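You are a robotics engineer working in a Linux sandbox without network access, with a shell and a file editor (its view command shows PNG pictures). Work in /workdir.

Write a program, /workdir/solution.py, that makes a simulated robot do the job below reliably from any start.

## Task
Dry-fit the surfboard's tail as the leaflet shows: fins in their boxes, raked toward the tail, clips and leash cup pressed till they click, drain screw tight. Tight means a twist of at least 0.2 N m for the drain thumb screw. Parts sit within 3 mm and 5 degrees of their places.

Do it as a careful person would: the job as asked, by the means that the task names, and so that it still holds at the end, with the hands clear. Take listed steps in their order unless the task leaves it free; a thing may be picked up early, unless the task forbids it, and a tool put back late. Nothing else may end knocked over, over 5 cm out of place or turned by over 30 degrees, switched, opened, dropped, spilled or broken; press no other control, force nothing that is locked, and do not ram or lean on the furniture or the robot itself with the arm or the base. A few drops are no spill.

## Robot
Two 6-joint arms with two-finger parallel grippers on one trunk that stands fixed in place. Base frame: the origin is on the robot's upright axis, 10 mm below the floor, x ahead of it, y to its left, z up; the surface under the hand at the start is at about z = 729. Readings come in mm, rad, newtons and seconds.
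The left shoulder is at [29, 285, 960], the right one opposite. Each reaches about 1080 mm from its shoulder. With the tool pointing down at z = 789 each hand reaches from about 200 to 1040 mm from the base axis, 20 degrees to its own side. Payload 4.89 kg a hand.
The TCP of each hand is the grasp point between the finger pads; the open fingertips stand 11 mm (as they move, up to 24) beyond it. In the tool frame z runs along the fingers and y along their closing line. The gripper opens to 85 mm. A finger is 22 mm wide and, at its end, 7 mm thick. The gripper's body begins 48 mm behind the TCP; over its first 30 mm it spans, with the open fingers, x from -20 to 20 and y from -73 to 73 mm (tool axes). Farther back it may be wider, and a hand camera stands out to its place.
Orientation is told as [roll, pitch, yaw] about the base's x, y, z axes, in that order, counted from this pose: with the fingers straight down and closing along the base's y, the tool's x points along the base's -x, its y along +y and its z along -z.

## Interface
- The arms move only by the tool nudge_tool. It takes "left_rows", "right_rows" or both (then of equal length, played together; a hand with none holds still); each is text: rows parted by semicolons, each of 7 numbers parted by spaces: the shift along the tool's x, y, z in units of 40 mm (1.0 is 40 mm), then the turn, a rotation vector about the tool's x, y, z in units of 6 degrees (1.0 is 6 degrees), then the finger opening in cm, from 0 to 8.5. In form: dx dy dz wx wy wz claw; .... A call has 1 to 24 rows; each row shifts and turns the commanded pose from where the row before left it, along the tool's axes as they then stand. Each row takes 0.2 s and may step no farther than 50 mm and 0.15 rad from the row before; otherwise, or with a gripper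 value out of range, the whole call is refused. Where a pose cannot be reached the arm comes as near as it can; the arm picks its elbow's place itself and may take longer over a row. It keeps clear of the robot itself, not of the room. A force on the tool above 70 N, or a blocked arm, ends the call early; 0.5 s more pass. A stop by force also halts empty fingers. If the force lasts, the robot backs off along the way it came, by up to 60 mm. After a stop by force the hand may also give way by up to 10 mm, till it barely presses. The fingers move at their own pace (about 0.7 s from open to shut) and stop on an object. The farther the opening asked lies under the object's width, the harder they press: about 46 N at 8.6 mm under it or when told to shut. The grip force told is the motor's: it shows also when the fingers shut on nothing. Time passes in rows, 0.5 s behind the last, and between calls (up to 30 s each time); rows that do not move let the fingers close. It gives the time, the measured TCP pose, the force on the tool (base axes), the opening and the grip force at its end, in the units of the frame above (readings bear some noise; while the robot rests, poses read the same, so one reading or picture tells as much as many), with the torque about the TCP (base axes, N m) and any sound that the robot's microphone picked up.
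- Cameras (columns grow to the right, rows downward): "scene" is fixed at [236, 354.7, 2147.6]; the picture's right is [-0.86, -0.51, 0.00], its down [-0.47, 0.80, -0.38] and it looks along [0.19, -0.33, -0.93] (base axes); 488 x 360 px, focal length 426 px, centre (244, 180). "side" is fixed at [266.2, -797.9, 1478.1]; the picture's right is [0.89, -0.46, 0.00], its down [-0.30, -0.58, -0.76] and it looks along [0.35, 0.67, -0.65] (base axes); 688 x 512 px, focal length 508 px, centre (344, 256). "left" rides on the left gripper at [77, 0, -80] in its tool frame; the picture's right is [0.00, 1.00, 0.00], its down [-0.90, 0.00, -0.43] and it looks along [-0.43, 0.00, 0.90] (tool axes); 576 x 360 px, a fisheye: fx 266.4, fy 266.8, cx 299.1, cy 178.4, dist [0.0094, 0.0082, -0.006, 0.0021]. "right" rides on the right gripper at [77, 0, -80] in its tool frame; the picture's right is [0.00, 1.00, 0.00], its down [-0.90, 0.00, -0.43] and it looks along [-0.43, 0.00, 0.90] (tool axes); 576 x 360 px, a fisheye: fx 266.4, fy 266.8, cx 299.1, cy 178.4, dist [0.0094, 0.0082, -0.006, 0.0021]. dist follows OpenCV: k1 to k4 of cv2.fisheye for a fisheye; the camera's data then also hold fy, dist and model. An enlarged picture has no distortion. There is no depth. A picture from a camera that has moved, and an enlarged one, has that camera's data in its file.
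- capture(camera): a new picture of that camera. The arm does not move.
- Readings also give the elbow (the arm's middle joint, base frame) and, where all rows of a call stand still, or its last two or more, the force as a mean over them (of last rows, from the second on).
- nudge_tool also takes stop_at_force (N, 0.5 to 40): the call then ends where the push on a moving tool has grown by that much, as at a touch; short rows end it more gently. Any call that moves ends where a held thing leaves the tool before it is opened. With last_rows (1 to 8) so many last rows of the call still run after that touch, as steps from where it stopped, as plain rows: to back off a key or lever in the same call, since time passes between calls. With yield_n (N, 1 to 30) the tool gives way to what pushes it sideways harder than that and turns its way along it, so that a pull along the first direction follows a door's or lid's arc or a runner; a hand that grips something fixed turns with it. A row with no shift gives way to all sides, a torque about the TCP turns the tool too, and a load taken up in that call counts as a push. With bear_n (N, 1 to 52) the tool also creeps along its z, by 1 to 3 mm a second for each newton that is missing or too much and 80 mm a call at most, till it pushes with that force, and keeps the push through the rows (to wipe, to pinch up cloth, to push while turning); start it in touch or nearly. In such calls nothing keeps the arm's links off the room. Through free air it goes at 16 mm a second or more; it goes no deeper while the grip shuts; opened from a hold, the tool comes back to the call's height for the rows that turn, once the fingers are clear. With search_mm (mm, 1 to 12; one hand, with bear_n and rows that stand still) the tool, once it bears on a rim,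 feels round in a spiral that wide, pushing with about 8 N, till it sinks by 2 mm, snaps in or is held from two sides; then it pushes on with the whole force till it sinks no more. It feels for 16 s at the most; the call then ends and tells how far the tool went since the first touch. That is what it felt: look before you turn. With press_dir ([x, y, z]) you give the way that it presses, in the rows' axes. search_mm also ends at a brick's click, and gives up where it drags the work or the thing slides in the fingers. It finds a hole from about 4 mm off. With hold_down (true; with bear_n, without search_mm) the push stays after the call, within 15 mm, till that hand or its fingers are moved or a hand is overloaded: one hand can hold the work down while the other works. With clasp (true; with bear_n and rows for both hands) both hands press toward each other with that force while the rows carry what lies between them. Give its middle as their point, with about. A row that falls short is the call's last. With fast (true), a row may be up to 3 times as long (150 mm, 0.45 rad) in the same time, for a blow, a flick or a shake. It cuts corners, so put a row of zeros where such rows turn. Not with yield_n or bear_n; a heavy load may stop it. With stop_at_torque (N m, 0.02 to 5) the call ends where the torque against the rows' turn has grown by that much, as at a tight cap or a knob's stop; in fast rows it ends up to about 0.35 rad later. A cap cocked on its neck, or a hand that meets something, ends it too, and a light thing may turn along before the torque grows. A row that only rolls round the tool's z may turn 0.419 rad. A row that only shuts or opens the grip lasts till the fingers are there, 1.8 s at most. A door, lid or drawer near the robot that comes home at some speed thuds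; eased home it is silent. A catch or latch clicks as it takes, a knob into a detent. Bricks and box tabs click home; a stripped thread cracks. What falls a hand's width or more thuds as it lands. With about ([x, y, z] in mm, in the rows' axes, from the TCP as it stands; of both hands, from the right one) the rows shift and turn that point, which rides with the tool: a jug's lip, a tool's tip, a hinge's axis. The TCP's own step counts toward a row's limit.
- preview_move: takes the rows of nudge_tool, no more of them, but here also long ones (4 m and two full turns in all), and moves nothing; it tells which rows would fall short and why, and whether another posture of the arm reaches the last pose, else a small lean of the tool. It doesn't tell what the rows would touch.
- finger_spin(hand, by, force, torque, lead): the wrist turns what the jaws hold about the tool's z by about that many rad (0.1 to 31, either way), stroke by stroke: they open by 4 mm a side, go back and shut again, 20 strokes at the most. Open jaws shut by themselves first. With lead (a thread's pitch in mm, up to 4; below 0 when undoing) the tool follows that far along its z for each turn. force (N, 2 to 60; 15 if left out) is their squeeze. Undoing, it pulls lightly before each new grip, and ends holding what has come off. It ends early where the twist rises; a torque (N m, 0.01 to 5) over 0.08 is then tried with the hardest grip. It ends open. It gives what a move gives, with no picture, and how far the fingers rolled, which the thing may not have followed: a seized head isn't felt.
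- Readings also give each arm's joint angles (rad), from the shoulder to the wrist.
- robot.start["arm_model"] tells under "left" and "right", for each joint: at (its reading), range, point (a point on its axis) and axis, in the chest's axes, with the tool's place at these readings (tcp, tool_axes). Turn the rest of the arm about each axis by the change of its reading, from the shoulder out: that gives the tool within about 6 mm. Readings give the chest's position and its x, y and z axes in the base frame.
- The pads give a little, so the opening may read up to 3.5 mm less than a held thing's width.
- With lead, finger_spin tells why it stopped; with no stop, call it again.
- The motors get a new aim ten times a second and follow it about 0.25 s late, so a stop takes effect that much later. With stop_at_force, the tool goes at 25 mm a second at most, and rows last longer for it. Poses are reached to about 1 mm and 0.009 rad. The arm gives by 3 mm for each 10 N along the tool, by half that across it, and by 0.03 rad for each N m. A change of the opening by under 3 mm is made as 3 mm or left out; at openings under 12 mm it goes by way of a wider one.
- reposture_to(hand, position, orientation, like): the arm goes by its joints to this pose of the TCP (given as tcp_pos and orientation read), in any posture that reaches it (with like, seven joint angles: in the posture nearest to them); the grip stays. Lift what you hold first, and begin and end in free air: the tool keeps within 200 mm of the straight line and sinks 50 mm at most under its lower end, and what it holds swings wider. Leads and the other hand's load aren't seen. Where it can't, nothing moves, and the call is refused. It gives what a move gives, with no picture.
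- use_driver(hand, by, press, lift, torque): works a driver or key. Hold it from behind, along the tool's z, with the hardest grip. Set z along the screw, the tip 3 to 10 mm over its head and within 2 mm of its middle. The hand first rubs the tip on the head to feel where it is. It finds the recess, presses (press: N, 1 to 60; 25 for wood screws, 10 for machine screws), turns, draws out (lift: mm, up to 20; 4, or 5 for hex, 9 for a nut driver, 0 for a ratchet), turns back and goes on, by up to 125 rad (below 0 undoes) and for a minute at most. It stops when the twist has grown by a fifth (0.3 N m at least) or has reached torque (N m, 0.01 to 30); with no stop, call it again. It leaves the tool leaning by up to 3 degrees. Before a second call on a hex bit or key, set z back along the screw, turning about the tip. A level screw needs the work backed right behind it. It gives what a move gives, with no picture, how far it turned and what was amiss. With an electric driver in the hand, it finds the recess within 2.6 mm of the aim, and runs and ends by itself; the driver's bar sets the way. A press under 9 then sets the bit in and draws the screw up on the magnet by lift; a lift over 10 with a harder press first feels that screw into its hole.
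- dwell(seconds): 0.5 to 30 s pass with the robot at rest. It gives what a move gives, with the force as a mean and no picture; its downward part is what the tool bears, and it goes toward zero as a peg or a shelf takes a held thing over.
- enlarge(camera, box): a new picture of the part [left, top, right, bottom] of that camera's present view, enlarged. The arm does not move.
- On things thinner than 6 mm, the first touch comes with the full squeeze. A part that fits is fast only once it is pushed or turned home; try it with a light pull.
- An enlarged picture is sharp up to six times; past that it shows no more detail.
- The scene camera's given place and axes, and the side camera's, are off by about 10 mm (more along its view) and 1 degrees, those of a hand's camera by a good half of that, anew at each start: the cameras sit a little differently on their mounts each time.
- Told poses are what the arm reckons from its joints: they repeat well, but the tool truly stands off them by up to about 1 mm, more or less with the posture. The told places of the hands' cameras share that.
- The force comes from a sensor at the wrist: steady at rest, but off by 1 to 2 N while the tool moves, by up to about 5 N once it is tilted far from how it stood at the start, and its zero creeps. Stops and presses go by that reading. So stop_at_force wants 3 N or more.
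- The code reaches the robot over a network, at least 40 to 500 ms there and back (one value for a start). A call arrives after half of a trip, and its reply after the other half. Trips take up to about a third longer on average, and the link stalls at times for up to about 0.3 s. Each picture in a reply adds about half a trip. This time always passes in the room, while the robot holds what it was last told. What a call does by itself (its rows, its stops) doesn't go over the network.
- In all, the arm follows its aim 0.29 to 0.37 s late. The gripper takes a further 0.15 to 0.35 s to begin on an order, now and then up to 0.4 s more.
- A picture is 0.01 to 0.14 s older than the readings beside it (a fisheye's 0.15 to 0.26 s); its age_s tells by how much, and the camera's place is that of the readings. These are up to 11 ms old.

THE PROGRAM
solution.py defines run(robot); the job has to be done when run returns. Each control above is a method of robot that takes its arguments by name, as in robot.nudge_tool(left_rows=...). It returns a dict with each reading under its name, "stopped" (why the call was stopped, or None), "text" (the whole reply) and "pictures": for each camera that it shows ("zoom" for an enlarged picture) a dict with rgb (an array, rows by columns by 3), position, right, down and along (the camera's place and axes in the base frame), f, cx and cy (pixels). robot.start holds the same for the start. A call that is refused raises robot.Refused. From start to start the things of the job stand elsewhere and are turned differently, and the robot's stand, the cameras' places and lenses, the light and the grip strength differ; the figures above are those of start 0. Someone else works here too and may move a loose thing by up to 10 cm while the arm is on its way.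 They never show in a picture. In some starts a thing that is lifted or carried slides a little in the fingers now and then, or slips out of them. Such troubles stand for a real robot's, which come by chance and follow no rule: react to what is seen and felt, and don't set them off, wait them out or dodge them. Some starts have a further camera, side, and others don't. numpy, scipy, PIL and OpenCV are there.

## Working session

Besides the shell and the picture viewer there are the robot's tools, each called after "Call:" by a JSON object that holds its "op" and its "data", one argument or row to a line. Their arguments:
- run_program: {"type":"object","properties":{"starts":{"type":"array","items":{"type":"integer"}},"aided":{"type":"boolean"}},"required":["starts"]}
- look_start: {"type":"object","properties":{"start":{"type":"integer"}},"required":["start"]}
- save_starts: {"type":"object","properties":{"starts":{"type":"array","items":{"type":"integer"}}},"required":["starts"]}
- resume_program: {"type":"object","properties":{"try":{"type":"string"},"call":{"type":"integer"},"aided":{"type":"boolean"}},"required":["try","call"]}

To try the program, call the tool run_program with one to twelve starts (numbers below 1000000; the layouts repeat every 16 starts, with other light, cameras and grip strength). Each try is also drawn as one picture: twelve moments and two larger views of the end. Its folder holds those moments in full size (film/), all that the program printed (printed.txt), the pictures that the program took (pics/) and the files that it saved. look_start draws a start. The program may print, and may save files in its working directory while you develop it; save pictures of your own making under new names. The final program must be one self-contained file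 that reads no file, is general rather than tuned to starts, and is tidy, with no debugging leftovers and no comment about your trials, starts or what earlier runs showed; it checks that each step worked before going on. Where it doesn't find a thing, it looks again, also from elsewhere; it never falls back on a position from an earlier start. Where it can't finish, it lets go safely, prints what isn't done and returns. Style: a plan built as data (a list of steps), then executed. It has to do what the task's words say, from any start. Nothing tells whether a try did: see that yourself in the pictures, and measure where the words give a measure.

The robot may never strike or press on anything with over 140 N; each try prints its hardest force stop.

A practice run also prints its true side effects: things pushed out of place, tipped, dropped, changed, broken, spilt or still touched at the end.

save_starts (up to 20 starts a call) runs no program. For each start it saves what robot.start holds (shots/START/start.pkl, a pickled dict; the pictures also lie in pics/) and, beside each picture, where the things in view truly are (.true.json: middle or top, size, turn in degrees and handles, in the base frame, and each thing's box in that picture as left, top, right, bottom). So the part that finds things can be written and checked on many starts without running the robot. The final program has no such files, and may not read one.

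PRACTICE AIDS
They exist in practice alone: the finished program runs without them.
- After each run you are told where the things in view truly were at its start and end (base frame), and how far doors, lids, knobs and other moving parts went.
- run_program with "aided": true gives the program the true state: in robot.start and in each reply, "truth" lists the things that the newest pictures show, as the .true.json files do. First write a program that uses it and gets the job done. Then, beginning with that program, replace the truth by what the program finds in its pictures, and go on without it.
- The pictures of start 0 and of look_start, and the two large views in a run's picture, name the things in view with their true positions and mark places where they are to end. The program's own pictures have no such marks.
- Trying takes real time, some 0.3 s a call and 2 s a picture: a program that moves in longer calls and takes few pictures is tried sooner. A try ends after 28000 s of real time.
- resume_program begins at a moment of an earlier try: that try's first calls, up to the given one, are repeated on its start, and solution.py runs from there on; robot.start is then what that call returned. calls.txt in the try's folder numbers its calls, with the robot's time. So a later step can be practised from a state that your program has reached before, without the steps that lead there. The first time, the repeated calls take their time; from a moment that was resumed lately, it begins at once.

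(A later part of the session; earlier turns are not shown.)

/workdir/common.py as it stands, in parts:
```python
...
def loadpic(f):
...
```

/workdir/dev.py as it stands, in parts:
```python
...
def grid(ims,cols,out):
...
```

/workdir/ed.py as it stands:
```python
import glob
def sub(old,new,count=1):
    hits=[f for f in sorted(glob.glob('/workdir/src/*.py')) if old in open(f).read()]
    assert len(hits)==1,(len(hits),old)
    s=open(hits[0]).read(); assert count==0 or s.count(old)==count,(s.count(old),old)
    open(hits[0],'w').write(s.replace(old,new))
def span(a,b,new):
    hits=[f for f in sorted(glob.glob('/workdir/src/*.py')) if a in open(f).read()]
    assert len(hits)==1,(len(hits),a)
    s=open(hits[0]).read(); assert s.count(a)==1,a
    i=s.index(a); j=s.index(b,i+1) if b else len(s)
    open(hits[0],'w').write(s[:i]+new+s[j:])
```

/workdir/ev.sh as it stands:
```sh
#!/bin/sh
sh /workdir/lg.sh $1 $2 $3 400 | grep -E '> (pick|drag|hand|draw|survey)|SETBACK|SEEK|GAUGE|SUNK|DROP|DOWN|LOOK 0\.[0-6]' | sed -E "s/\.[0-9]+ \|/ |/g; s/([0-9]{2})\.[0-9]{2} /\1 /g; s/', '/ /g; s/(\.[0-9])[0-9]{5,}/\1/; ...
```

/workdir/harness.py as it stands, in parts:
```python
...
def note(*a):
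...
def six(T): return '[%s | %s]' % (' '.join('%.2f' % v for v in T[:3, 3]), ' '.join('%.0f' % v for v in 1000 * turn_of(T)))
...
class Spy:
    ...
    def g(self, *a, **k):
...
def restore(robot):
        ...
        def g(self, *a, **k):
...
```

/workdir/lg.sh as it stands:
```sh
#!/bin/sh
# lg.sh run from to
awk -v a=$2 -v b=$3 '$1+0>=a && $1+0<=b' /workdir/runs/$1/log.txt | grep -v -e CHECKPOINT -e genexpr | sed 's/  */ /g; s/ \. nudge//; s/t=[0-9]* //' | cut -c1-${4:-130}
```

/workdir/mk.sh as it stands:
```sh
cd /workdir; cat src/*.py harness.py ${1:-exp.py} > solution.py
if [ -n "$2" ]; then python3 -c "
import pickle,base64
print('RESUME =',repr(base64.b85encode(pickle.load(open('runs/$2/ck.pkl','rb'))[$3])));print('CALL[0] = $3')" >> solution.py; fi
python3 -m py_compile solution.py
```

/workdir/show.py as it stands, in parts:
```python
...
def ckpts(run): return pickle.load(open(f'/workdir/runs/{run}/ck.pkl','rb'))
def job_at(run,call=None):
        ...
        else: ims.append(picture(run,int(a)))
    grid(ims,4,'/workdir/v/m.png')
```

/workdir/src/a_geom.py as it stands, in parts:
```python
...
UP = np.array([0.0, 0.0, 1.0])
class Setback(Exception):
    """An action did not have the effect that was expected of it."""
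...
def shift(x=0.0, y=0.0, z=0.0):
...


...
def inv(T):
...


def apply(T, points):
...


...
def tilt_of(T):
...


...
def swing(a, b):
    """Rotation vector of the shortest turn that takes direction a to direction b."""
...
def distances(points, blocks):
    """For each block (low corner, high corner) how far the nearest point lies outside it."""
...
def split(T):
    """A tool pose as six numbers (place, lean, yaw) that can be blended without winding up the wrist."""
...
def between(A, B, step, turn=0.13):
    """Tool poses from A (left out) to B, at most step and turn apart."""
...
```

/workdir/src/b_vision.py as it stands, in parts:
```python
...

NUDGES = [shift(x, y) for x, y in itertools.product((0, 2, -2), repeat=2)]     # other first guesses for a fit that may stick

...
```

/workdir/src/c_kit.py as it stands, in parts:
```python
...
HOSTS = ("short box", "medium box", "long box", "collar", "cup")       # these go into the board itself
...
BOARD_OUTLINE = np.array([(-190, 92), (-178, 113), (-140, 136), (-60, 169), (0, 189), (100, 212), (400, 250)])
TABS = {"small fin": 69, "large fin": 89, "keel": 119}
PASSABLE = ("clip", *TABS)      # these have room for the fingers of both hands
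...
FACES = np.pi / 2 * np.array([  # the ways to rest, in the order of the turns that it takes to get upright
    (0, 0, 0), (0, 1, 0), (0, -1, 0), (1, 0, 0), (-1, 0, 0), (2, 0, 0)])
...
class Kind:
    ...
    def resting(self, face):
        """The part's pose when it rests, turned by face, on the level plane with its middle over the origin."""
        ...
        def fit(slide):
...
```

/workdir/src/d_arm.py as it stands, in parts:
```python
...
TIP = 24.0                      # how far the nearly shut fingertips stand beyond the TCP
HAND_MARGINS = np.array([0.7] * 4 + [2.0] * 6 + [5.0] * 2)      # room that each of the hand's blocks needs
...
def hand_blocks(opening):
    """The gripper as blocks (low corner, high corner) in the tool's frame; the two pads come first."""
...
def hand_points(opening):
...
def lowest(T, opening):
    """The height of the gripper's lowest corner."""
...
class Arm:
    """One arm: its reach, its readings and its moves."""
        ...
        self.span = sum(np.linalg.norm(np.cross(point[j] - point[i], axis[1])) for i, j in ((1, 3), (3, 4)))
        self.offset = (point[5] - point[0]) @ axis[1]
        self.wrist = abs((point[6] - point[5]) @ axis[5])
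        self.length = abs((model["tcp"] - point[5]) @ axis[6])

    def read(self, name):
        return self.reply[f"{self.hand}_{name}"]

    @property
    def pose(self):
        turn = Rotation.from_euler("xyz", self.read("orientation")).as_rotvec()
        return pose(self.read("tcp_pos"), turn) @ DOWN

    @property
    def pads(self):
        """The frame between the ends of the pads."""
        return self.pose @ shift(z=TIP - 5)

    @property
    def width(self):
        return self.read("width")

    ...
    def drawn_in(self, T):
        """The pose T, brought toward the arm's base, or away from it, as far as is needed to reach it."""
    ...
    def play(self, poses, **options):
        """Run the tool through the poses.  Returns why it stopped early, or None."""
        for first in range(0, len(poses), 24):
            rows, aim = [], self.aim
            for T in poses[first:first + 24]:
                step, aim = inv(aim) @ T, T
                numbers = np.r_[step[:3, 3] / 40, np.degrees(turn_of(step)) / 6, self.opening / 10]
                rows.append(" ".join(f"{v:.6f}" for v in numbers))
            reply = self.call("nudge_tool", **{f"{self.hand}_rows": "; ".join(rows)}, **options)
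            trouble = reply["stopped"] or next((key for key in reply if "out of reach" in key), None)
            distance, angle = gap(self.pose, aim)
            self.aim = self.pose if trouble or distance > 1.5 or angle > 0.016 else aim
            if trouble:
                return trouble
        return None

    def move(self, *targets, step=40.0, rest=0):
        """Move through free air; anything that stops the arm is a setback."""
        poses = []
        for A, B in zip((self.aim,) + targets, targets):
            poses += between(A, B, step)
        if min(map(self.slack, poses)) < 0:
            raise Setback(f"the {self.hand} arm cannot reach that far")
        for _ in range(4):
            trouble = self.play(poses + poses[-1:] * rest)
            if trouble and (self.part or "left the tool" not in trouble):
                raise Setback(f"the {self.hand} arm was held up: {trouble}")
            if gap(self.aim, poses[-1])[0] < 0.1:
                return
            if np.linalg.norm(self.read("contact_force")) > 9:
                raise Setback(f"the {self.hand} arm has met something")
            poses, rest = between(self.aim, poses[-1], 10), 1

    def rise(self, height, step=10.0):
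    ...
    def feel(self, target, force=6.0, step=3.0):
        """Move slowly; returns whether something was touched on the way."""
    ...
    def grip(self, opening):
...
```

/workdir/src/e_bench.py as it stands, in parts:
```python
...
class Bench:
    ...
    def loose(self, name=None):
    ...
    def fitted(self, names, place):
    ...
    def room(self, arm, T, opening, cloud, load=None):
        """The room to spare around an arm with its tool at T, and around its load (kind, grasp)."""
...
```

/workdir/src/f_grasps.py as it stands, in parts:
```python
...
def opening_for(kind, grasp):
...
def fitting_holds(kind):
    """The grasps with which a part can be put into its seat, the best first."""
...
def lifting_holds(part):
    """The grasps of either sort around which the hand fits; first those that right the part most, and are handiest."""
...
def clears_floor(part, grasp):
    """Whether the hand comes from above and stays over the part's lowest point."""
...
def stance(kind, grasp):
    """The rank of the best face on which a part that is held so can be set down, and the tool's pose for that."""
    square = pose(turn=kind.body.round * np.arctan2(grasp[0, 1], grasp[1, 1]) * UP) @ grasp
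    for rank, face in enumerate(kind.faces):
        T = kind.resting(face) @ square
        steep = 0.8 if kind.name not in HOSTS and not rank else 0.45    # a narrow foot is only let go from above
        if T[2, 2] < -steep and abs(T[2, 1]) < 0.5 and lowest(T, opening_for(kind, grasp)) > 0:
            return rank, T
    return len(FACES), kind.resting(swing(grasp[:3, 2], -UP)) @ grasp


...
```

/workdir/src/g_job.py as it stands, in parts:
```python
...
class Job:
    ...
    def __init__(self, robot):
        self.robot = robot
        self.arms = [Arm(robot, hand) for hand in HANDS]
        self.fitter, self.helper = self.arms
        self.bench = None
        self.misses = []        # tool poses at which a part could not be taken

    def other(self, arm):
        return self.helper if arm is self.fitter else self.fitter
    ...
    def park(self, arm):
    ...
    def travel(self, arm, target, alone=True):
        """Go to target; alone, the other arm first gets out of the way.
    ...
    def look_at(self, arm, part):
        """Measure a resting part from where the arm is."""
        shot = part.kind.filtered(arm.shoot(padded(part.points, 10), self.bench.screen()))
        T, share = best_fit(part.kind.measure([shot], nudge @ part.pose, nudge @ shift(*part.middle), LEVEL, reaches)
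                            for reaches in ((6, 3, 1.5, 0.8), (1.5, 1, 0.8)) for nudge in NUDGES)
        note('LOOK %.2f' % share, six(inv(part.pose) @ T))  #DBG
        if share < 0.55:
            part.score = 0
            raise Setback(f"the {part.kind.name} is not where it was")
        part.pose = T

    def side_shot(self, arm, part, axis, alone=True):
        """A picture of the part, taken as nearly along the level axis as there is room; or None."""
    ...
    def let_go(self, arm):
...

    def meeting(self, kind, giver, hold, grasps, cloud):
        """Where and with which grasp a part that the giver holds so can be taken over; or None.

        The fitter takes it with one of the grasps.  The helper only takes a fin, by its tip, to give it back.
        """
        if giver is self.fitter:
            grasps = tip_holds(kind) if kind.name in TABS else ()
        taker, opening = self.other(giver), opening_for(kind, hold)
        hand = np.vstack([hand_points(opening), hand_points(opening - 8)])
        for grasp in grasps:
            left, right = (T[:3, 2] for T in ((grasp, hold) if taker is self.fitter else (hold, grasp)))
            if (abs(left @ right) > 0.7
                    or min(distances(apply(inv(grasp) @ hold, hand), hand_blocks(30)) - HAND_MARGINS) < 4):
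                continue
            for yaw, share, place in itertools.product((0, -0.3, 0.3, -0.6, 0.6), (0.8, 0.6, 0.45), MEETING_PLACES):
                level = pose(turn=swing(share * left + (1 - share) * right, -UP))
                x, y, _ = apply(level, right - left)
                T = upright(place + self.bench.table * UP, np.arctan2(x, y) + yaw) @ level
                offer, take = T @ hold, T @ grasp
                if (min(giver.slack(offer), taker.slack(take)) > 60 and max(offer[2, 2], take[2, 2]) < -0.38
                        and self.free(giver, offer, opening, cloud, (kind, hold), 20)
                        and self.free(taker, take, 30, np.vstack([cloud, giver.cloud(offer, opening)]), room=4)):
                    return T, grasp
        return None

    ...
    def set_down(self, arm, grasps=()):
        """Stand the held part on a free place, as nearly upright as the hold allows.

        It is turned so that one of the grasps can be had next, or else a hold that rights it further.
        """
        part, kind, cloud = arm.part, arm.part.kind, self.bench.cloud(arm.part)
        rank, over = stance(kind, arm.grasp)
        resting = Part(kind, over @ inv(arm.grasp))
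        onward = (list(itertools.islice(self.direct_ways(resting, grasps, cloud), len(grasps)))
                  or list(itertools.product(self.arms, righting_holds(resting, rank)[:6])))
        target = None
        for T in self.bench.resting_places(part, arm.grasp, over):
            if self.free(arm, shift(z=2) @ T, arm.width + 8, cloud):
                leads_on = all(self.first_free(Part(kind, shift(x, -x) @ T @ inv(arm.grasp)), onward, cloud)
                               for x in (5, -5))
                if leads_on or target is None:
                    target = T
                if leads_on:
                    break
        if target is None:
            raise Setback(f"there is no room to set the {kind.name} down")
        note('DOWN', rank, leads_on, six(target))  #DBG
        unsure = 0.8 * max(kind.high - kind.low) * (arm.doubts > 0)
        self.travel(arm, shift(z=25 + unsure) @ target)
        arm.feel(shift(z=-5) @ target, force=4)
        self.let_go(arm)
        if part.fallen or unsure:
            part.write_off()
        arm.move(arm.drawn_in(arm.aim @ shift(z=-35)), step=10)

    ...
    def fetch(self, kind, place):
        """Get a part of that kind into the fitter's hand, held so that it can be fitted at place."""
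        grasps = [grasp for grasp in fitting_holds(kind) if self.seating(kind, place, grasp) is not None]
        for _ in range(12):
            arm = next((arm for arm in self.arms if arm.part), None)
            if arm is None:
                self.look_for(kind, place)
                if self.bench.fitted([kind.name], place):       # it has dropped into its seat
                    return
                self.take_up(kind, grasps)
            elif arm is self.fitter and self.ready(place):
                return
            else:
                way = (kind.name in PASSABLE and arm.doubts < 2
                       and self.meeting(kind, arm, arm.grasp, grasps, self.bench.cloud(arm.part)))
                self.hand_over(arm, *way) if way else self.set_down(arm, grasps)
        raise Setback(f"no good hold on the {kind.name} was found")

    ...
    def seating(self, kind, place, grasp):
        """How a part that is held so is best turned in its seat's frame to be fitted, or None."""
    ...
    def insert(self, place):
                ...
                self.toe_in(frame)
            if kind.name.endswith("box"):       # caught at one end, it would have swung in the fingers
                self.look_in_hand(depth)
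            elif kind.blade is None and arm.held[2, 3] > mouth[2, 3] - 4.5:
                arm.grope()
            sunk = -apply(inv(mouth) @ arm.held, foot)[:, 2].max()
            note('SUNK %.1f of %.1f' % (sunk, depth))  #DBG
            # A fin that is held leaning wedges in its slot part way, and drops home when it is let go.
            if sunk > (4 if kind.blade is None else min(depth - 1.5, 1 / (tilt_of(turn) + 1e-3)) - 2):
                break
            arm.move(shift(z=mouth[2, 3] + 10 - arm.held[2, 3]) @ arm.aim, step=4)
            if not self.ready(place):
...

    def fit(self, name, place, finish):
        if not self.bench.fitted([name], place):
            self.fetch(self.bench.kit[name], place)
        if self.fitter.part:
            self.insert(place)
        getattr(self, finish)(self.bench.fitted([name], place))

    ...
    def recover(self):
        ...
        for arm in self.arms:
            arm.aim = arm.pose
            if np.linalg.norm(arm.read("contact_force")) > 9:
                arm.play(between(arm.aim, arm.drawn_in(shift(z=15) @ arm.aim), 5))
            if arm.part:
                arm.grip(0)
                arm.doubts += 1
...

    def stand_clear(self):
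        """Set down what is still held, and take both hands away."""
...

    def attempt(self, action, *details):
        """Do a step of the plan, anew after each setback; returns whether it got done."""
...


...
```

```bash
cd /workdir && sh lg.sh 050_start111 364 372 120; sh lg.sh 050_start111 373 560 400 | grep -E '> (pick|drag|hand|draw|survey)|SETBACK|SEEK|GAUGE|SUNK|DROP|DOWN|HAND|SEAT|TOE' | sed -E "s/\.[0-9]+ \|/ |/g; s/([0-9]{2})\.[0-9]{2} /\1 /g; s/(\.[0-9])[0-9]{5,}/\1/; s/SETBACK/!/; s/large fin//" | cut -c1-110
```

```text
364 GAUGE 0.86 [-2.05 1.08 1.41 | -10 1 8]
364 > insert front right
365 r [ 399.2 -680.3 1119.4] F [-0.1 0.8 -1. ] w 85.1 
365 ROUTES 0/144/145 0/152/125 0/132/105 100/275/305
366 l [867.6 132.4 928. ] F [-1.3 -0.2 -0.5] w 4.0 
367 l [935.2 382.6 902.7] F [-5.1 3.7 25.2] w 3.6 
368 l [937.1 382.8 902.1] F [-6.7 8.6 58.1] w 3.6 
368 SETBACK the left arm has met something
369 l [938. 381.5 902.6] F [-3. 6.2 35.9] w 3.6 
370 l [937.9 381.1 902.5] F [-3.4 5.9 35.7] w 3.6 
370 STEP 11 ('fit', 'large fin', 'front right', 'inspect')
371 l [ 696.4 -152.3 879. ] F [-2.1 0.1 -0.8] w 3.6 
372 l [ 700.6 -149.5 894.8] F [-1.5 0.6 -0.5] w 3.6 
374 GAUGE 0.92 [32 1.65 40 | -15 41 7]
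374 > hand_over left [700 -150 774 | 31 -31 1571] [-78 0.00 92 | 2718 -0 1575]
383 > hand_over right [700 -150 774 | 1 -1 1571] [0.16 -0.00 53 | -3123 0 345]
396 GAUGE 0.88 [-1.11 -0.05 -0 | -5 -3 10]
401 HAND 0.81 [1.21 -0.33 0 | -0 0 -1]
402 SEAT 0.99 [0.32 -0.17 0 | 0 1 -0] lean 0.10
410 TOE [1.96 -0.30 -4 | 1 1 2]
412 SUNK 6.1 of 13.1
417 GAUGE 0.86 [0.28 0.74 4 | -9 -31 12]
422 HAND 0.79 [-2.42 -0.02 0 | -1 -1 0]
423 SEAT 0.20 [0.61 -3.38 0 | 0 1 7] lean 0.10
423 ! the seat for the  is not clear
430 GAUGE 0.92 [4.19 1.01 4 | -13 -27 11]
435 HAND 0.93 [0.66 0.11 0 | -1 0 -1]
436 SEAT 0.24 [0.85 -3.19 -0 | -0 1 11] lean 0.09
436 ! the seat for the  is not clear
437 DOWN 0 True [689 -110 786 | 1678 2497 -132]
438 ! the left arm was held up: stopped in row 23 (left hand): the held thing left the tool; the commanded pos
450 SEEK  0.72 [698 -13 729 | 1042 -1439 -1430] 0.91
450 > pick  [698 -13 729 | 1042 -1439 -1430] right [44 24 7 | 0 -2221 2221] 34.4 False
458 DOWN 1 True [791 -83 747 | -0 -3141 1]
469 SEEK  0.76 [747 -77 729 | 1604 2 -21] 0.91
469 > pick  [747 -77 729 | 1604 2 -21] right [44 24 7 | 0 -2221 2221] 34.4 False
475 DOWN 1 True [791 -82 749 | -3 3141 -4]
485 SEEK  0.78 [747 -77 729 | 1604 6 -17] 0.88
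485 > pick  [747 -77 729 | 1604 6 -17] right [44 24 7 | 0 -2221 2221] 34.4 False
491 DOWN 1 True [791 -83 749 | -4 -3140 3]
501 SEEK  0.74 [747 -76 729 | 1601 2 -20] 0.91
501 > pick  [747 -76 729 | 1601 2 -20] right [44 24 7 | 0 -2221 2221] 34.4 False
507 DOWN 1 True [790 -83 749 | 6 -3141 3]
508 ! the right arm was held up: stopped in row 5 (right hand): the held thing left the tool; the commanded po
516 SEEK  0.74 [756 -79 729 | 1611 47 16] 0.90
516 > pick  [756 -79 729 | 1611 47 16] right [44 24 7 | 0 -2221 2221] 34.4 False
522 DOWN 1 True [791 -83 749 | 3 3137 3]
532 SEEK  0.76 [746 -76 729 | 1608 2 -20] 0.91
532 > pick  [746 -76 729 | 1608 2 -20] right [44 24 7 | 0 -2221 2221] 34.4 False
538 DOWN 1 True [790 -83 749 | 4 -3142 -0]
549 SEEK  0.74 [747 -75 729 | 1603 -17 -39] 0.89
549 > pick  [747 -75 729 | 1603 -17 -39] right [44 24 7 | 0 -2221 2221] 34.4 False
555 DOWN 1 True [790 -83 749 | -0 -3138 4]
556 ! the right arm was held up: stopped in row 4 (right hand): the held thing left the tool; the commanded po
```

```bash
cd /workdir && sh lg.sh 050_start111 408 413 120; sh lg.sh 050_start111 470 476 120; cat > t_x.py <<'E'
exec(open('/workdir/show.py').read().split("if __name__")[0])
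run='050_start111'; print(sorted(ckpts(run))[-7:])
J=job_at(run,max(ckpts(run))); b=J.bench; print(b.scale,b.table)
k=b.kit['large fin']; p=[p for p in b.loose(k.name) if not p.score][0]
p.pose=pose((747,-77,729.5),(1.604,0.002,-0.021)); p.score=1
cloud=b.cloud(p)
allg=fitting_holds(k); grasps=[g for g in allg if J.seating(k,'front right',g) is not None]; print([six(g) for g in grasps])
for hold in lifting_holds(p):
    o=opening_for(k,hold); hand=np.vstack([hand_points(o), hand_points(o - 8)])
    print(six(hold),clears_floor(p,hold),stance(k,hold)[0],['%.2f %.1f'%(g[:3,2]@hold[:3,2],min(distances(apply(inv(g) @ hold, hand), hand_blocks(30)) - HAND_MARGINS)) for g in allg],[J.meeting(k,a,hold,grasps,cloud) is not None for a in J.arms])
E
python3 t_x.py
```

```text
408 l [983.6 373.4 865.4] F [-1.3 -0.5 -0.6] w 5.6 
409 l stop=4 [984.5 372.7 856. ] F [-1.3 -0.1 0.3] w 5.6 
410 l stop=4 [985.3 377.4 855.2] F [-3. -1.2 -0.2] w 5.6 
410 TOE [1.96 -0.30 -4.98 | 1 1 2]
411 l stop=6.0 [984.8 372.1 851.4] F [-3.3 -2.4 -0.1] w 5.6 
412 l stop=10 [985. 372. 849.5] F [-3.6 -2.5 0.5] w 5.6 TOUCH 
412 SUNK 6.1 of 13.1
413 l [984.9 372.6 865.5] F [-1.4 -0.3 -0.7] w 5.6 
470 r [791.5 -85.1 812.9] F [ 0.6 -0.2 -0.7] w 34.7 
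471 r [792.5 -85.9 772.5] F [ 0.8 0.3 -1.2] w 34.7 
472 r stop=4 [791.2 -85.1 748.6] F [0.1 0. 0. ] w 34.7 TOUCH 
473 r [791.6 -85.2 750.3] F [ 0.5 0.1 -0.9] w 34.7 
474 r [791.6 -85.2 750.5] F [ 0.4 0. -1.2] w 12.8 
475 r [791.4 -85.2 765.5] F [ 0.3 0. -1.5] w 12.8 
475 > set_down right 
475 DOWN 1 True [791.00 -82.75 749.03 | -3 3141 -4]
476 r [791.5 -83.5 773.7] F [ 1.1 -0.1 -0.4] w 12.8 
[300, 341, 370, 424, 437, 440, 510]
0.9369317745985211 724.3504454102887
['[0.16 -0.00 53.85 | -3123 0 345]', '[3.15 -0.00 52.97 | -3094 0 547]']
[44.19 24.00 7.22 | 0 -2221 2221] True 1 ['0.00 4.5', '0.00 -0.2', '-0.00 -2.9'] [True, True]
[40.48 25.37 7.22 | -161 2143 -2143] True 1 ['-0.03 2.3', '-0.05 0.7', '-0.07 -4.8'] [True, False]
[44.19 24.00 7.22 | 1571 -0 0] True 1 ['0.00 4.5', '0.00 -0.2', '-0.00 -2.9'] [True, True]
[40.48 25.37 7.22 | 1568 118 118] True 1 ['-0.03 2.3', '-0.05 0.7', '-0.07 -4.8'] [True, False]
[48.74 21.34 7.22 | -212 -2116 2116] False 6 ['0.04 10.5', '0.07 5.0', '0.10 -1.5'] [True, True]
[48.74 21.34 7.22 | 1565 -157 -157] False 6 ['0.04 10.5', '0.07 5.0', '0.10 -1.5'] [True, True]
[52.67 17.82 7.22 | -406 -2002 2002] False 6 ['0.08 17.7', '0.13 12.7', '0.19 3.7'] [True, True]
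[52.67 17.82 7.22 | 1548 -314 -314] False 6 ['0.08 17.7', '0.13 12.7', '0.19 3.7'] [True, True]
[55.82 13.60 6.56 | -581 -1879 1879] False 6 ['0.12 25.2', '0.19 17.6', '0.28 9.5'] [True, True]
[55.82 13.60 6.56 | 1519 -470 -470] False 6 ['0.12 25.2', '0.19 17.6', '0.28 9.5'] [True, True]
```

```bash
cd /workdir && c=$(grep "insert middle" runs/050_start118/log.txt | tail -1 | awk '{print $1}'); sh lg.sh 050_start118 $((c-1)) $((c+26)) 120;  grep "STEP 11" runs/050_start118/log.txt
```

```text
351 r [ 626.8 -206.6 961.5] F [ 0.4 0. -0.3] w 85.1 
352 GAUGE 0.91 [-2.32 -0.45 0.24 | -3 8 -2]
352 > insert middle
353 r [ 400.2 -679.1 1119.9] F [ 0.4 -0.2 -0.4] w 85.1 
353 ROUTES 0/43/67 0/57/66 0/62/66 100/77/106
354 l [704.1 142.3 888.2] F [-1.2 0.2 -1.2] w 5.9 
355 HAND 0.97 [0.49 0.21 -0.06 | -0 0 0]
356 SEAT 1.00 [0.02 0.33 -0.13 | 0 -1 0] lean 0.00
357 l [750.7 134.1 887.6] F [-1.1 0.9 -1.7] w 5.9 
358 l [750.8 133.9 873.1] F [-0.6 0.7 -1.6] w 5.9 
359 l [751.1 133.9 872.9] F [-1. 0.9 -1.8] w 5.9 
360 l [751.8 134.1 872.6] F [-1.5 0.7 -1.9] w 5.9 
361 l [752.1 134.1 872.7] F [-1.3 0.7 -1.4] w 5.9 
362 l [751.5 133.9 873. ] F [-1.5 1. -1.7] w 5.9 
363 l stop=4 [751.7 133.8 863.7] F [-1.2 0.8 -1.5] w 5.9 
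364 l stop=4 [752.1 138. 863.9] F [-0.8 -0.1 -1.4] w 5.9 TOUCH 
364 TOE [1.35 0.39 -4.46 | -2 2 -3]
365 l stop=6.0 [751.3 133.6 859.3] F [-1.2 -0.5 -1.1] w 5.9 
366 l stop=10 [751.7 133.2 850.9] F [-2.4 -0.3 6.5] w 5.9 
366 SUNK 13.9 of 13.8
367 l [751.7 133.1 850.9] F [-0.9 0.4 0.3] w 22.0 
368 l [751.2 133.5 922.3] F [-0.9 0.6 -1.1] w 22.0 
369 l [752.2 134.4 926.3] F [-1.2 0.5 -1.4] w 22.0 
370 l [663.9 112.7 984.7] F [ 0.2 1.1 -1.4] w 85.1 
371 fit inspect 0.94 [0.68 0.03 1.97 | -15 -15 -3]
371 STEP 11 ('fit', 'large fin', 'front right', 'inspect')
371 > draw_fin large fin [738.58 -415.73 733.93 | -9 6 1231]
372 l [ 398.7 679.8 1120.1] F [-0.8 -0.1 0. ] w 85.1 
373 r [ 730.1 -400.8 989.3] F [ 0.2 -1.6 0.4] w 85.1 
374 LOOK 0.89 [0.01 -0.24 -0.15 | 2 0 -1]
375 RACK 0.98 [-0.04 -0.02 0. ]
375 RACK 0.99 [-0.02]
375 RACK 0.34 [0.]
375 RACK 0.25 [0.]
376 r [ 711.5 -492.6 902.7] F [ 0.6 -0.8 1.2] w 24.4 
377 r stop=6 [ 712.5 -492.4 832.9] F [ 0.7 -0.8 1.6] w 24.4 
378 r [ 712.3 -492.3 833.1] F [ 0. -0.7 1.7] w 3.5 
371 STEP 11 ('fit', 'large fin', 'front right', 'inspect')
```

```bash
cd /workdir && grep RACK runs/050_start118/log.txt | sed -n 5p; for r in runs/048_* runs/043_* runs/050_*; do echo -n "$(basename $r) "; grep "fit inspect" $r/log.txt | sed -E 's/.*inspect +([0-9.]+) .*\| *(-?[0-9]+) .*/\2/' | tr '\n' ' '; echo -n "; "; done; echo; grep -n "snap_after" -A12 harness.py | head -30
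cat > d2.py <<'E'
def run(robot):
    J, first = restore(Spy(robot)); arm=J.fitter; b=J.bench
    fin=b.fitted(['keel'],'middle')
    def tell():
        r=robot.capture(camera='scene')
        print([(t['name'][:4],t['centre'],t.get('tilt')) for t in r['truth'] if 'keel' in t['name'] or 'long' in t['name']])
    tell(); robot.dwell(seconds=0.7); tell()
    T=fin.pose@fitting_holds(fin.kind)[0]
    for dy in (0,1.0,-1.0):
        arm.opening=26; J.travel(arm,shift(z=75)@T); arm.feel(T@shift(y=dy)); arm.grip(0); tell(); arm.grip(22); arm.rise(75); tell()
E
sh mk.sh d2.py 050_start118 371
```

```text
337 RACK 1.00 [-0.02  0.    0.02]
048_start33 -0 4 -1 5 2 ; 048_start35 -2 1 6 7 4 ; 048_start36 -3 3 3 5 2 ; 048_start37 -1 -1 -1 5 1 ; 048_start39 -8 1 -1 4 2 ; 048_start41 -1 7 3 3 1 ; 048_start42 -7 2 0 9 2 ; 048_start43 -2 4 4 7 6 ; 043_start14 -1 5 9 6 4 ; 043_start16 -4 6 -3 5 -1 ; 043_start17 -2 4 1 5 5 ; 043_start18 -1 2 3 4 2 ; 043_start22 -1 4 6 -5 1 ; 043_start26 -3 3 4 6 3 ; 043_start30 -2 5 -0 3 2 ; 043_start6 -3 3 3 0 3 ; 050_start109 -4 5 ; 050_start111 -1 ; 050_start118 -15 3 ; 
90:def snap_after(*names, radius=150):
91-    def wrap_(name):
92-        f = getattr(Job, name)
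93-        def g(self, *a, **k):
94-            arm = next((x for x in a if isinstance(x, Arm)), self.fitter)
95-            try: return f(self, *a, **k)
96-            finally: snap(self.robot, arm.pads[:3, 3], radius)
97-        g.__name__ = name; setattr(Job, name, g)
98-    for n in names: wrap_(n)
```

Call:
{"op": "resume_program", "data": {
  "try": "050_start118",
  "call": 371,
  "aided": true
}}

```text
start 118: the program ran to its end; ended at 1070 s after 27 calls; force stops 0; side effects: none; picture: runs/051_start118/film.png
truly, at the start (base frame, mm): long fin box middle [730.0, -178.0, 732.0], turned -102.0 degrees; keel fin middle [778.0, -459.0, 814.0], turned 71.0 degrees; short fin box middle [587.0, -209.0, 732.0], turned -103.0 degrees; small side fin middle [583.0, -391.0, 785.0], turned 71.0 degrees; short fin box middle [860.0, -192.0, 732.0], turned -106.0 degrees; small side fin middle [632.0, -408.0, 785.0], turned 71.0 degrees; medium fin box middle [783.0, -157.0, 732.0], turned -103.0 degrees; large side fin middle [680.0, -427.0, 795.0], turned 71.0 degrees; medium fin box middle [684.0, -151.0, 732.0], turned -104.0 degrees; large side fin middle [729.0, -444.0, 795.0], turned 71.0 degrees; drain collar middle [528.0, 0.0, 732.0], turned -101.0 degrees; lock clip middle [469.0, -456.0, 741.0], turned -103.0 degrees; lock clip middle [481.0, -408.0, 741.0], turned -103.0 degrees; lock clip middle [492.0, -359.0, 741.0], turned -103.0 degrees; lock clip middle [504.0, -311.0, 741.0], turned -103.0 degrees; lock clip middle [515.0, -263.0, 741.0], turned -103.0 degrees
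truly, at the end (base frame, mm): long fin box middle [750.0, 123.0, 791.0], turned -101.0 degrees; keel fin middle [745.0, 96.0, 870.0], turned 79.0 degrees; short fin box middle [640.0, 130.0, 791.0], turned 79.0 degrees; small side fin middle [583.0, -391.0, 785.0], turned 71.0 degrees; short fin box middle [853.0, 86.0, 791.0], turned -102.0 degrees; small side fin middle [632.0, -408.0, 785.0], turned 71.0 degrees; medium fin box middle [938.0, 225.0, 791.0], turned -101.0 degrees; large side fin middle [680.0, -427.0, 795.0], turned 71.0 degrees; medium fin box middle [618.0, 291.0, 791.0], turned -102.0 degrees; large side fin middle [729.0, -444.0, 795.0], turned 71.0 degrees; drain collar middle [786.0, 297.0, 791.0], turned -86.0 degrees; lock clip middle [469.0, -456.0, 741.0], turned -103.0 degrees; lock clip middle [481.0, -408.0, 741.0], turned -103.0 degrees; lock clip middle [492.0, -359.0, 741.0], turned -103.0 degrees; lock clip middle [504.0, -311.0, 741.0], turned -103.0 degrees; lock clip middle [515.0, -263.0, 741.0], turned -103.0 degrees
[('long', [749.0, 123.0, 791.0], 0), ('keel', [741.0, 97.0, 870.0], 3)]
[('long', [749.0, 123.0, 791.0], 0), ('keel', [741.0, 97.0, 870.0], 3)]
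[('long', [749.0, 123.0, 791.0], 0), ('keel', [744.0, 97.0, 870.0], 0)]
[('long', [749.0, 123.0, 791.0], 0), ('keel', [744.0, 97.0, 870.0], 0)]
[('long', [750.0, 123.0, 791.0], 0), ('keel', [745.0, 96.0, 870.0], 0)]
[('long', [750.0, 123.0, 791.0], 0), ('keel', [745.0, 96.0, 870.0], 0)]
[('long', [750.0, 123.0, 791.0], 0), ('keel', [744.0, 97.0, 870.0], 0)]
[('long', [750.0, 123.0, 791.0], 0), ('keel', [745.0, 96.0, 870.0], 0)]
```

```bash
cd /workdir && cat > d2.py <<'E'
def run(robot):
    J, first = restore(Spy(robot)); arm=J.fitter; b=J.bench
    fin=b.fitted(['keel'],'middle')
    def tell(w):
        r=robot.capture(camera='scene')
        print(w,[(t['centre'],t.get('tilt')) for t in r['truth'] if 'keel' in t['name']], six(arm.pose),arm.width)
    arm.reply=robot.start; arm.aim=arm.pose
    tell('held'); arm.grip(22); tell('open'); arm.rise(75); tell('up')
    _p=Arm.play
    def play(self,poses,**o):
        for T in poses: print('   ',six(inv(fin.pose)@T), '%.1f'%b.room(arm,T,85,fin.points))
        return _p(self,poses,**o)
    Arm.play=play
    J.side_shot(arm,fin,fin.pose[:3,1]); tell('side')
E
sh mk.sh d2.py 050_start118 371
```

```text
(no output)
```

Call:
{"op": "resume_program", "data": {
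  "try": "050_start118",
  "call": 366,
  "aided": true
}}

```text
start 118: the program ran to its end; ended at 1017 s after 9 calls; force stops 0; side effects: none; picture: runs/052_start118/film.png
truly, at the start (base frame, mm): long fin box middle [730.0, -178.0, 732.0], turned -102.0 degrees; keel fin middle [778.0, -459.0, 814.0], turned 71.0 degrees; short fin box middle [587.0, -209.0, 732.0], turned -103.0 degrees; small side fin middle [583.0, -391.0, 785.0], turned 71.0 degrees; short fin box middle [860.0, -192.0, 732.0], turned -106.0 degrees; small side fin middle [632.0, -408.0, 785.0], turned 71.0 degrees; medium fin box middle [783.0, -157.0, 732.0], turned -103.0 degrees; large side fin middle [680.0, -427.0, 795.0], turned 71.0 degrees; medium fin box middle [684.0, -151.0, 732.0], turned -104.0 degrees; large side fin middle [729.0, -444.0, 795.0], turned 71.0 degrees; drain collar middle [528.0, 0.0, 732.0], turned -101.0 degrees; lock clip middle [469.0, -456.0, 741.0], turned -103.0 degrees; lock clip middle [481.0, -408.0, 741.0], turned -103.0 degrees; lock clip middle [492.0, -359.0, 741.0], turned -103.0 degrees; lock clip middle [504.0, -311.0, 741.0], turned -103.0 degrees; lock clip middle [515.0, -263.0, 741.0], turned -103.0 degrees
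truly, at the end (base frame, mm): long fin box middle [749.0, 123.0, 791.0], turned -102.0 degrees; keel fin middle [744.0, 97.0, 870.0], turned 78.0 degrees; short fin box middle [640.0, 130.0, 791.0], turned 79.0 degrees; small side fin middle [583.0, -391.0, 785.0], turned 71.0 degrees; short fin box middle [853.0, 86.0, 791.0], turned -102.0 degrees; small side fin middle [632.0, -408.0, 785.0], turned 71.0 degrees; medium fin box middle [938.0, 225.0, 791.0], turned -101.0 degrees; large side fin middle [680.0, -427.0, 795.0], turned 71.0 degrees; medium fin box middle [618.0, 291.0, 791.0], turned -102.0 degrees; large side fin middle [729.0, -444.0, 795.0], turned 71.0 degrees; drain collar middle [786.0, 297.0, 791.0], turned -86.0 degrees; lock clip middle [469.0, -456.0, 741.0], turned -103.0 degrees; lock clip middle [481.0, -408.0, 741.0], turned -103.0 degrees; lock clip middle [492.0, -359.0, 741.0], turned -103.0 degrees; lock clip middle [504.0, -311.0, 741.0], turned -103.0 degrees; lock clip middle [515.0, -263.0, 741.0], turned -103.0 degrees
held [([744.0, 97.0, 870.0], 0)] [751.70 133.50 851.00 | 2313 1884 -259] 5.9
open [([745.0, 97.0, 870.0], 0)] [751.80 133.50 851.00 | 2313 1884 -263] 22.0
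up [([744.0, 97.0, 870.0], 0)] [752.10 133.90 926.00 | 2312 1883 -261] 22.0
    [10.30 0.13 136.47 | 3118 -4 -357] 20.7
    [10.30 0.13 136.47 | 3118 -4 -357] 20.7
    [8.20 4.70 139.74 | 3089 131 -337] 21.8
    [6.10 9.28 143.00 | 3053 263 -321] 23.4
    [4.00 13.86 146.27 | 3010 393 -310] 25.5
    [1.90 18.43 149.53 | 2961 519 -304] 27.9
    [-0.20 23.01 152.80 | 2905 641 -303] 30.8
    [-2.30 27.58 156.06 | 2844 760 -306] 34.1
    [-4.40 32.16 159.32 | 2779 874 -313] 37.9
    [-6.50 36.74 162.59 | 2708 984 -325] 41.9
    [-8.60 41.31 165.85 | 2633 1089 -341] 46.0
    [-10.70 45.89 169.12 | 2555 1190 -361] 50.2
    [-12.80 50.47 172.38 | 2473 1286 -385] 54.3
    [-14.90 55.04 175.65 | 2387 1377 -412] 58.1
    [-17.00 59.62 178.91 | 2299 1464 -444] 61.8
    [-19.10 64.20 182.18 | 2209 1546 -478] 65.5
    [-21.20 68.77 185.44 | 2116 1624 -516] 68.3
    [-23.30 73.35 188.70 | 2022 1696 -558] 70.7
    [-25.40 77.93 191.97 | 1925 1765 -602] 73.3
    [-27.50 82.50 195.23 | 1828 1828 -649] 76.4
    [-27.50 82.50 195.23 | 1828 1828 -649] 76.4
    [-27.50 82.50 195.23 | 1828 1828 -649] 76.4
    [-27.50 82.50 195.23 | 1828 1828 -649] 76.4
side [([744.0, 97.0, 870.0], 0)] [663.60 113.10 984.20 | 248 2450 -88] 85.1
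```

```bash
cd /workdir && cat > solution.py <<'E'
def run(robot):
    for i in range(5):
        r=robot.capture(camera='scene')
        print(r.get('t'),[(t['centre'],t.get('tilt')) for t in r['truth'] if 'keel' in t['name']])
E
```

```text
(no output)
```

Call:
{"op": "resume_program", "data": {
  "try": "050_start118",
  "call": 367,
  "aided": true
}}

```text
start 118: the program ran to its end; ended at 1006 s after 5 calls; force stops 0; side effects: none; picture: runs/053_start118/film.png
truly, at the start (base frame, mm): long fin box middle [730.0, -178.0, 732.0], turned -102.0 degrees; keel fin middle [778.0, -459.0, 814.0], turned 71.0 degrees; short fin box middle [587.0, -209.0, 732.0], turned -103.0 degrees; small side fin middle [583.0, -391.0, 785.0], turned 71.0 degrees; short fin box middle [860.0, -192.0, 732.0], turned -106.0 degrees; small side fin middle [632.0, -408.0, 785.0], turned 71.0 degrees; medium fin box middle [783.0, -157.0, 732.0], turned -103.0 degrees; large side fin middle [680.0, -427.0, 795.0], turned 71.0 degrees; medium fin box middle [684.0, -151.0, 732.0], turned -104.0 degrees; large side fin middle [729.0, -444.0, 795.0], turned 71.0 degrees; drain collar middle [528.0, 0.0, 732.0], turned -101.0 degrees; lock clip middle [469.0, -456.0, 741.0], turned -103.0 degrees; lock clip middle [481.0, -408.0, 741.0], turned -103.0 degrees; lock clip middle [492.0, -359.0, 741.0], turned -103.0 degrees; lock clip middle [504.0, -311.0, 741.0], turned -103.0 degrees; lock clip middle [515.0, -263.0, 741.0], turned -103.0 degrees
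truly, at the end (base frame, mm): long fin box middle [749.0, 123.0, 791.0], turned -102.0 degrees; keel fin middle [741.0, 97.0, 870.0], turned 78.0 degrees; short fin box middle [640.0, 130.0, 791.0], turned 79.0 degrees; small side fin middle [583.0, -391.0, 785.0], turned 71.0 degrees; short fin box middle [853.0, 86.0, 791.0], turned -102.0 degrees; small side fin middle [632.0, -408.0, 785.0], turned 71.0 degrees; medium fin box middle [938.0, 225.0, 791.0], turned -101.0 degrees; large side fin middle [680.0, -427.0, 795.0], turned 71.0 degrees; medium fin box middle [618.0, 291.0, 791.0], turned -102.0 degrees; large side fin middle [729.0, -444.0, 795.0], turned 71.0 degrees; lock clip middle [469.0, -456.0, 741.0], turned -103.0 degrees; lock clip middle [481.0, -408.0, 741.0], turned -103.0 degrees; lock clip middle [492.0, -359.0, 741.0], turned -103.0 degrees; lock clip middle [504.0, -311.0, 741.0], turned -103.0 degrees; lock clip middle [515.0, -263.0, 741.0], turned -103.0 degrees; leash cup middle [721.0, -18.0, 791.0], turned -95.0 degrees
None [([741.0, 97.0, 870.0], 3)]
None [([741.0, 97.0, 870.0], 3)]
None [([741.0, 97.0, 870.0], 3)]
None [([741.0, 97.0, 870.0], 3)]
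None [([741.0, 97.0, 870.0], 3)]
```

```bash
cd /workdir && python3 - <<'E'
exec(open('/workdir/ed.py').read())
sub('NUDGES = [shift(x, y) for x, y in itertools.product((0, 2, -2), repeat=2)]     # other first guesses for a fit that may stick','NUDGES = [shift(x, y) for x, y in itertools.product((0, 2, -2), repeat=2)]     # for a fit that may stick')
# force checks
sub('''    @property
    def held(self):''','''    @property
    def pushed(self):
        return np.linalg.norm(self.read("contact_force")) > 9

    @property
    def held(self):''')
sub('''            rows, aim = [], self.aim
''','''            if first and not options and self.pushed:
                return "it has met something"
            rows, aim = [], self.aim
''')
sub('''            if np.linalg.norm(self.read("contact_force")) > 9:
                raise''','''            if self.pushed:
                raise''')
sub('''            arm.aim = arm.pose
            if np.linalg.norm(arm.read("contact_force")) > 9:
                arm.play(between(arm.aim, arm.drawn_in(shift(z=15) @ arm.aim), 5))
''','''            arm.aim = arm.pose
            for _ in range(4):
                if arm.pushed:
                    arm.play(between(arm.aim, arm.drawn_in(shift(z=15) @ arm.aim), 5))
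''')
# hand-over room
sub('def meeting(self, kind, giver, hold, grasps, cloud):','def meeting(self, kind, giver, hold, grasps, cloud, room=3.0):')
sub('hand_blocks(30)) - HAND_MARGINS) < 4):','hand_blocks(30)) - HAND_MARGINS) < room):')
sub('giver.cloud(offer, opening)]), room=4)):','giver.cloud(offer, opening)]), room=room)):')
sub('and self.meeting(kind, arm, arm.grasp, grasps, self.bench.cloud(arm.part)))','and next(filter(None, (self.meeting(kind, arm, arm.grasp, grasps, cloud, room)\n                                              for room in (3, 0))), None))')
sub('''                way = (kind.name in PASSABLE and arm.doubts < 2
                       and next(filter(None, (self.meeting(kind, arm, arm.grasp, grasps, cloud, room)
                                              for room in (3, 0))), None))
''','''                passing = (kind, arm, arm.grasp, grasps, self.bench.cloud(arm.part))
                way = (kind.name in PASSABLE and arm.doubts < 2
                       and (self.meeting(*passing) or self.meeting(*passing, room=0)))
''')
# fins
sub('if sunk > (4 if kind.blade is None else min(depth - 1.5, 1 / (tilt_of(turn) + 1e-3)) - 2):','if sunk > (4 if kind.blade is None or tilt_of(turn) > 0.04 else depth - 3.5):')
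sub('''        self.let_go(arm)
        part.pose, part.place = mouth''','''        if kind.blade is not None:      # freed all at once, it could rock over against the side of its slot
            arm.grip(12)
        self.let_go(arm)
        part.pose, part.place = mouth''')
# set down
sub('''    return len(FACES), kind.resting(swing(grasp[:3, 2], -UP)) @ grasp''','''    T = kind.resting(swing(grasp[:3, 2], -UP)) @ grasp
    return len(FACES), shift(z=max(0, -lowest(T, opening_for(kind, grasp)))) @ T''')
span('''        if target is None:
            raise Setback(f"there is no room to set''','''        arm.feel(shift(z=-5) @ target, force=4)
        self.let_go''','''        unsure = 0.8 * max(kind.high - kind.low) * (arm.doubts > 0 or target is None)
        if target is None:      # for want of room, it is eased down where it is
            target = shift(z=self.bench.table + TIP - arm.aim[2, 3]) @ arm.aim
        else:
            note('DOWN', rank, leads_on, six(target))  #DBG
            self.travel(arm, shift(z=25 + unsure) @ target)
''')
# a host that has come loose
sub('''        self.misses = []        # tool poses at which a part could not be taken
''','''        self.misses = []        # tool poses at which a part could not be taken
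        self.loosened = None    # a box or collar that no longer looks as if it were home
''')
sub('''        if share < 0.55:
            raise Setback(f"the seat for''','''        if share < 0.55:
            self.loosened = bench.fitted(HOSTS, place) if arm.doubts else self.loosened
            raise Setback(f"the seat for''')
sub('''    def fit(self, name, place, finish):
''','''    def fit(self, name, place, finish):
        if self.loosened and name not in HOSTS:
            self.empty_hands()
            self.fit(self.loosened.kind.name, place, "press")
            self.loosened = None
''')
span('    def stand_clear(self):','    def attempt(','''    def empty_hands(self):
        for arm in self.arms:
            if arm.part:
                self.set_down(arm)

    def stand_clear(self):
        self.empty_hands()
        for arm in self.arms:
            self.park(arm)

''')
sub('''            self.loosened = bench.fitted(HOSTS, place) if arm.doubts else self.loosened
''','''            if arm.doubts and kind.name not in HOSTS:
                self.loosened = bench.fitted(HOSTS, place)
''')
E
cat > pp.py <<'E'
exec(open('/workdir/show.py').read().split("if __name__")[0])
ims=[]
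for a in sys.argv[1:]:
    if '_' in a:
        fs=sorted(glob.glob(f'/workdir/runs/{a}/pics/*_zoom.png'),key=lambda f:int(f.split('/')[-1].split('_')[0]))
        calls=[int(l.split()[0]) for l in open(f'/workdir/runs/{a}/calls.txt') if 'enlarge' in l]
    else:
        lo,hi=map(int,a.split('-'))
        for c,f in zip(calls,fs):
            if lo<=c<=hi:
                im=cv2.resize(loadpic(f)['rgb'],(160,160),interpolation=cv2.INTER_AREA); cv2.putText(im,str(c),(3,14),0,.5,(255,0,255)); ims.append(im)
grid(ims,8,'/workdir/v/m.png')
E
python3 pp.py 049_start115 75-200
```

```text
(no output)
```

View /workdir/v/m.png

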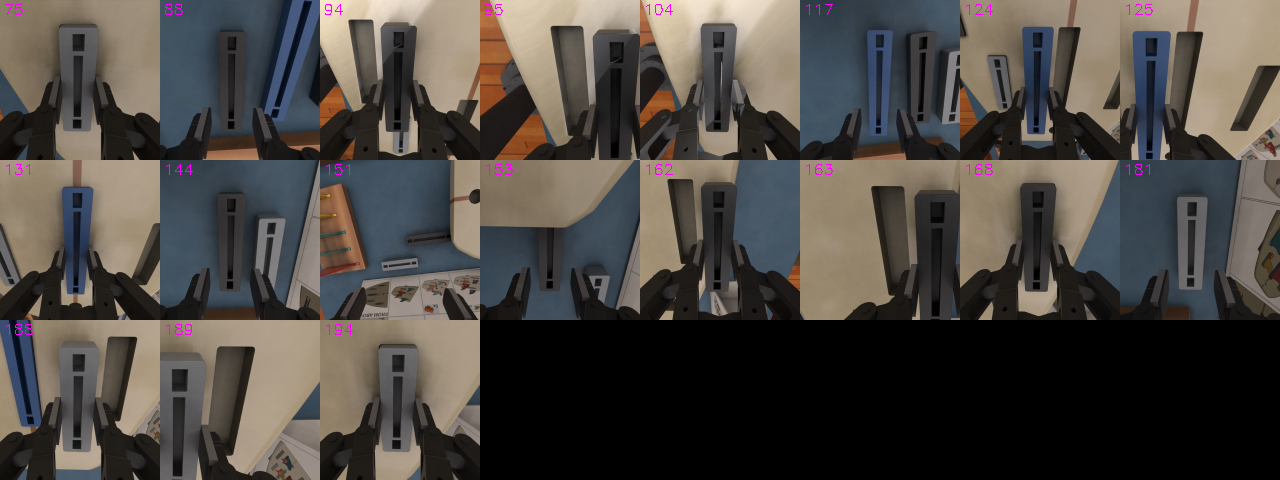

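```bash
cd /workdir && sed -n '/    def spot(self/,/    def spot_fins/p' src/c_kit.py | head -50; sed -n '/^def match/,/^def [a-l,n-z]/p' src/b_vision.py | head -40; grep -n "^def " src/b_vision.py
```

```text
    def spot(self, shot, centre, radius, count=1, face=(0, 0, 0)):
        """Poses and scores of such parts that rest, turned by face, on the level surface through centre."""
        rest, view = self.resting(face), self.filtered(shot)
        pattern = moved(rest, self.edges(apply(inv(rest), 400 * UP))) + np.r_[np.zeros(9), view.sign]
        height, size = pattern[:, 2].mean(), np.linalg.norm(pattern[:, :2], axis=1).max()
        step, lopsided = max(1.25, size / 50), len(self.solids) > 1 and np.any(face)
        yaws = np.arange(0, np.pi * (1 + lopsided), 3 * step / size)
        places = detect(view, pattern, centre + height * UP, radius, yaws, count, step)
        if np.any(face) and not lopsided or self.name == "rack":
            places += [place @ pose(turn=np.pi * UP) for place in places]
        found = []
        for place in places:
            T, share = self.measure([view], place @ shift(z=-height) @ rest, place, LEVEL, (2.4 * step, 1.2 * step, 1))
            if self.colour_share(shot, T) > 0.4:
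                found.append((T, share * shot.shows(apply(T, self.points[::7])).mean()))
        return found

    def spot_fins(self, shot):
def match(shot, outline, contour):
    """The poses in which a closed outline in the plane y = 0 looks like the contour in the picture."""
    model, (seen, centre, stretch) = whitened(outline[:, ::2])[0] @ (1, 1j), whitened(contour)
    turned = np.exp(1j * np.arange(0, 2 * np.pi, 0.1))[:, None, None] * [model, model.conj()]
    turned = np.stack([turned.real, turned.imag], -1).reshape(-1, len(model), 2)
    misses = cKDTree(seen).query(turned)[0].mean(1)
    rays = (turned[misses.argmin()] @ stretch.T + centre - shot.centre) / shot.focal
    _, turns, places, _ = cv2.solvePnPGeneric(outline, rays, np.eye(3), None, flags=cv2.SOLVEPNP_IPPE)
    return [shot.eye @ pose(place.ravel(), turn) for turn, place in zip(turns, places)
            if misses.min() < 0.2 and np.isfinite([turn, place]).all()]


def detect(shot, edges, centre, radius, yaws, count, step):
6:def segment(a, b, outward, sign=0, step=None):
14:def rectangle(length, width, sign=0, at=(0, 0, 0), corner=1.0):
21:def circle(diameter, sign=0, at=(0, 0, 0), count=40):
27:def moved(T, edges):
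32:def blocked(origin, points, blocks):
145:def refine(views, guess, spread, reaches=(3.0, 1.5, 0.8)):
181:def best_fit(fits):
191:def whitened(contour):
199:def match(shot, outline, contour):
211:def detect(shot, edges, centre, radius, yaws, count, step):
```

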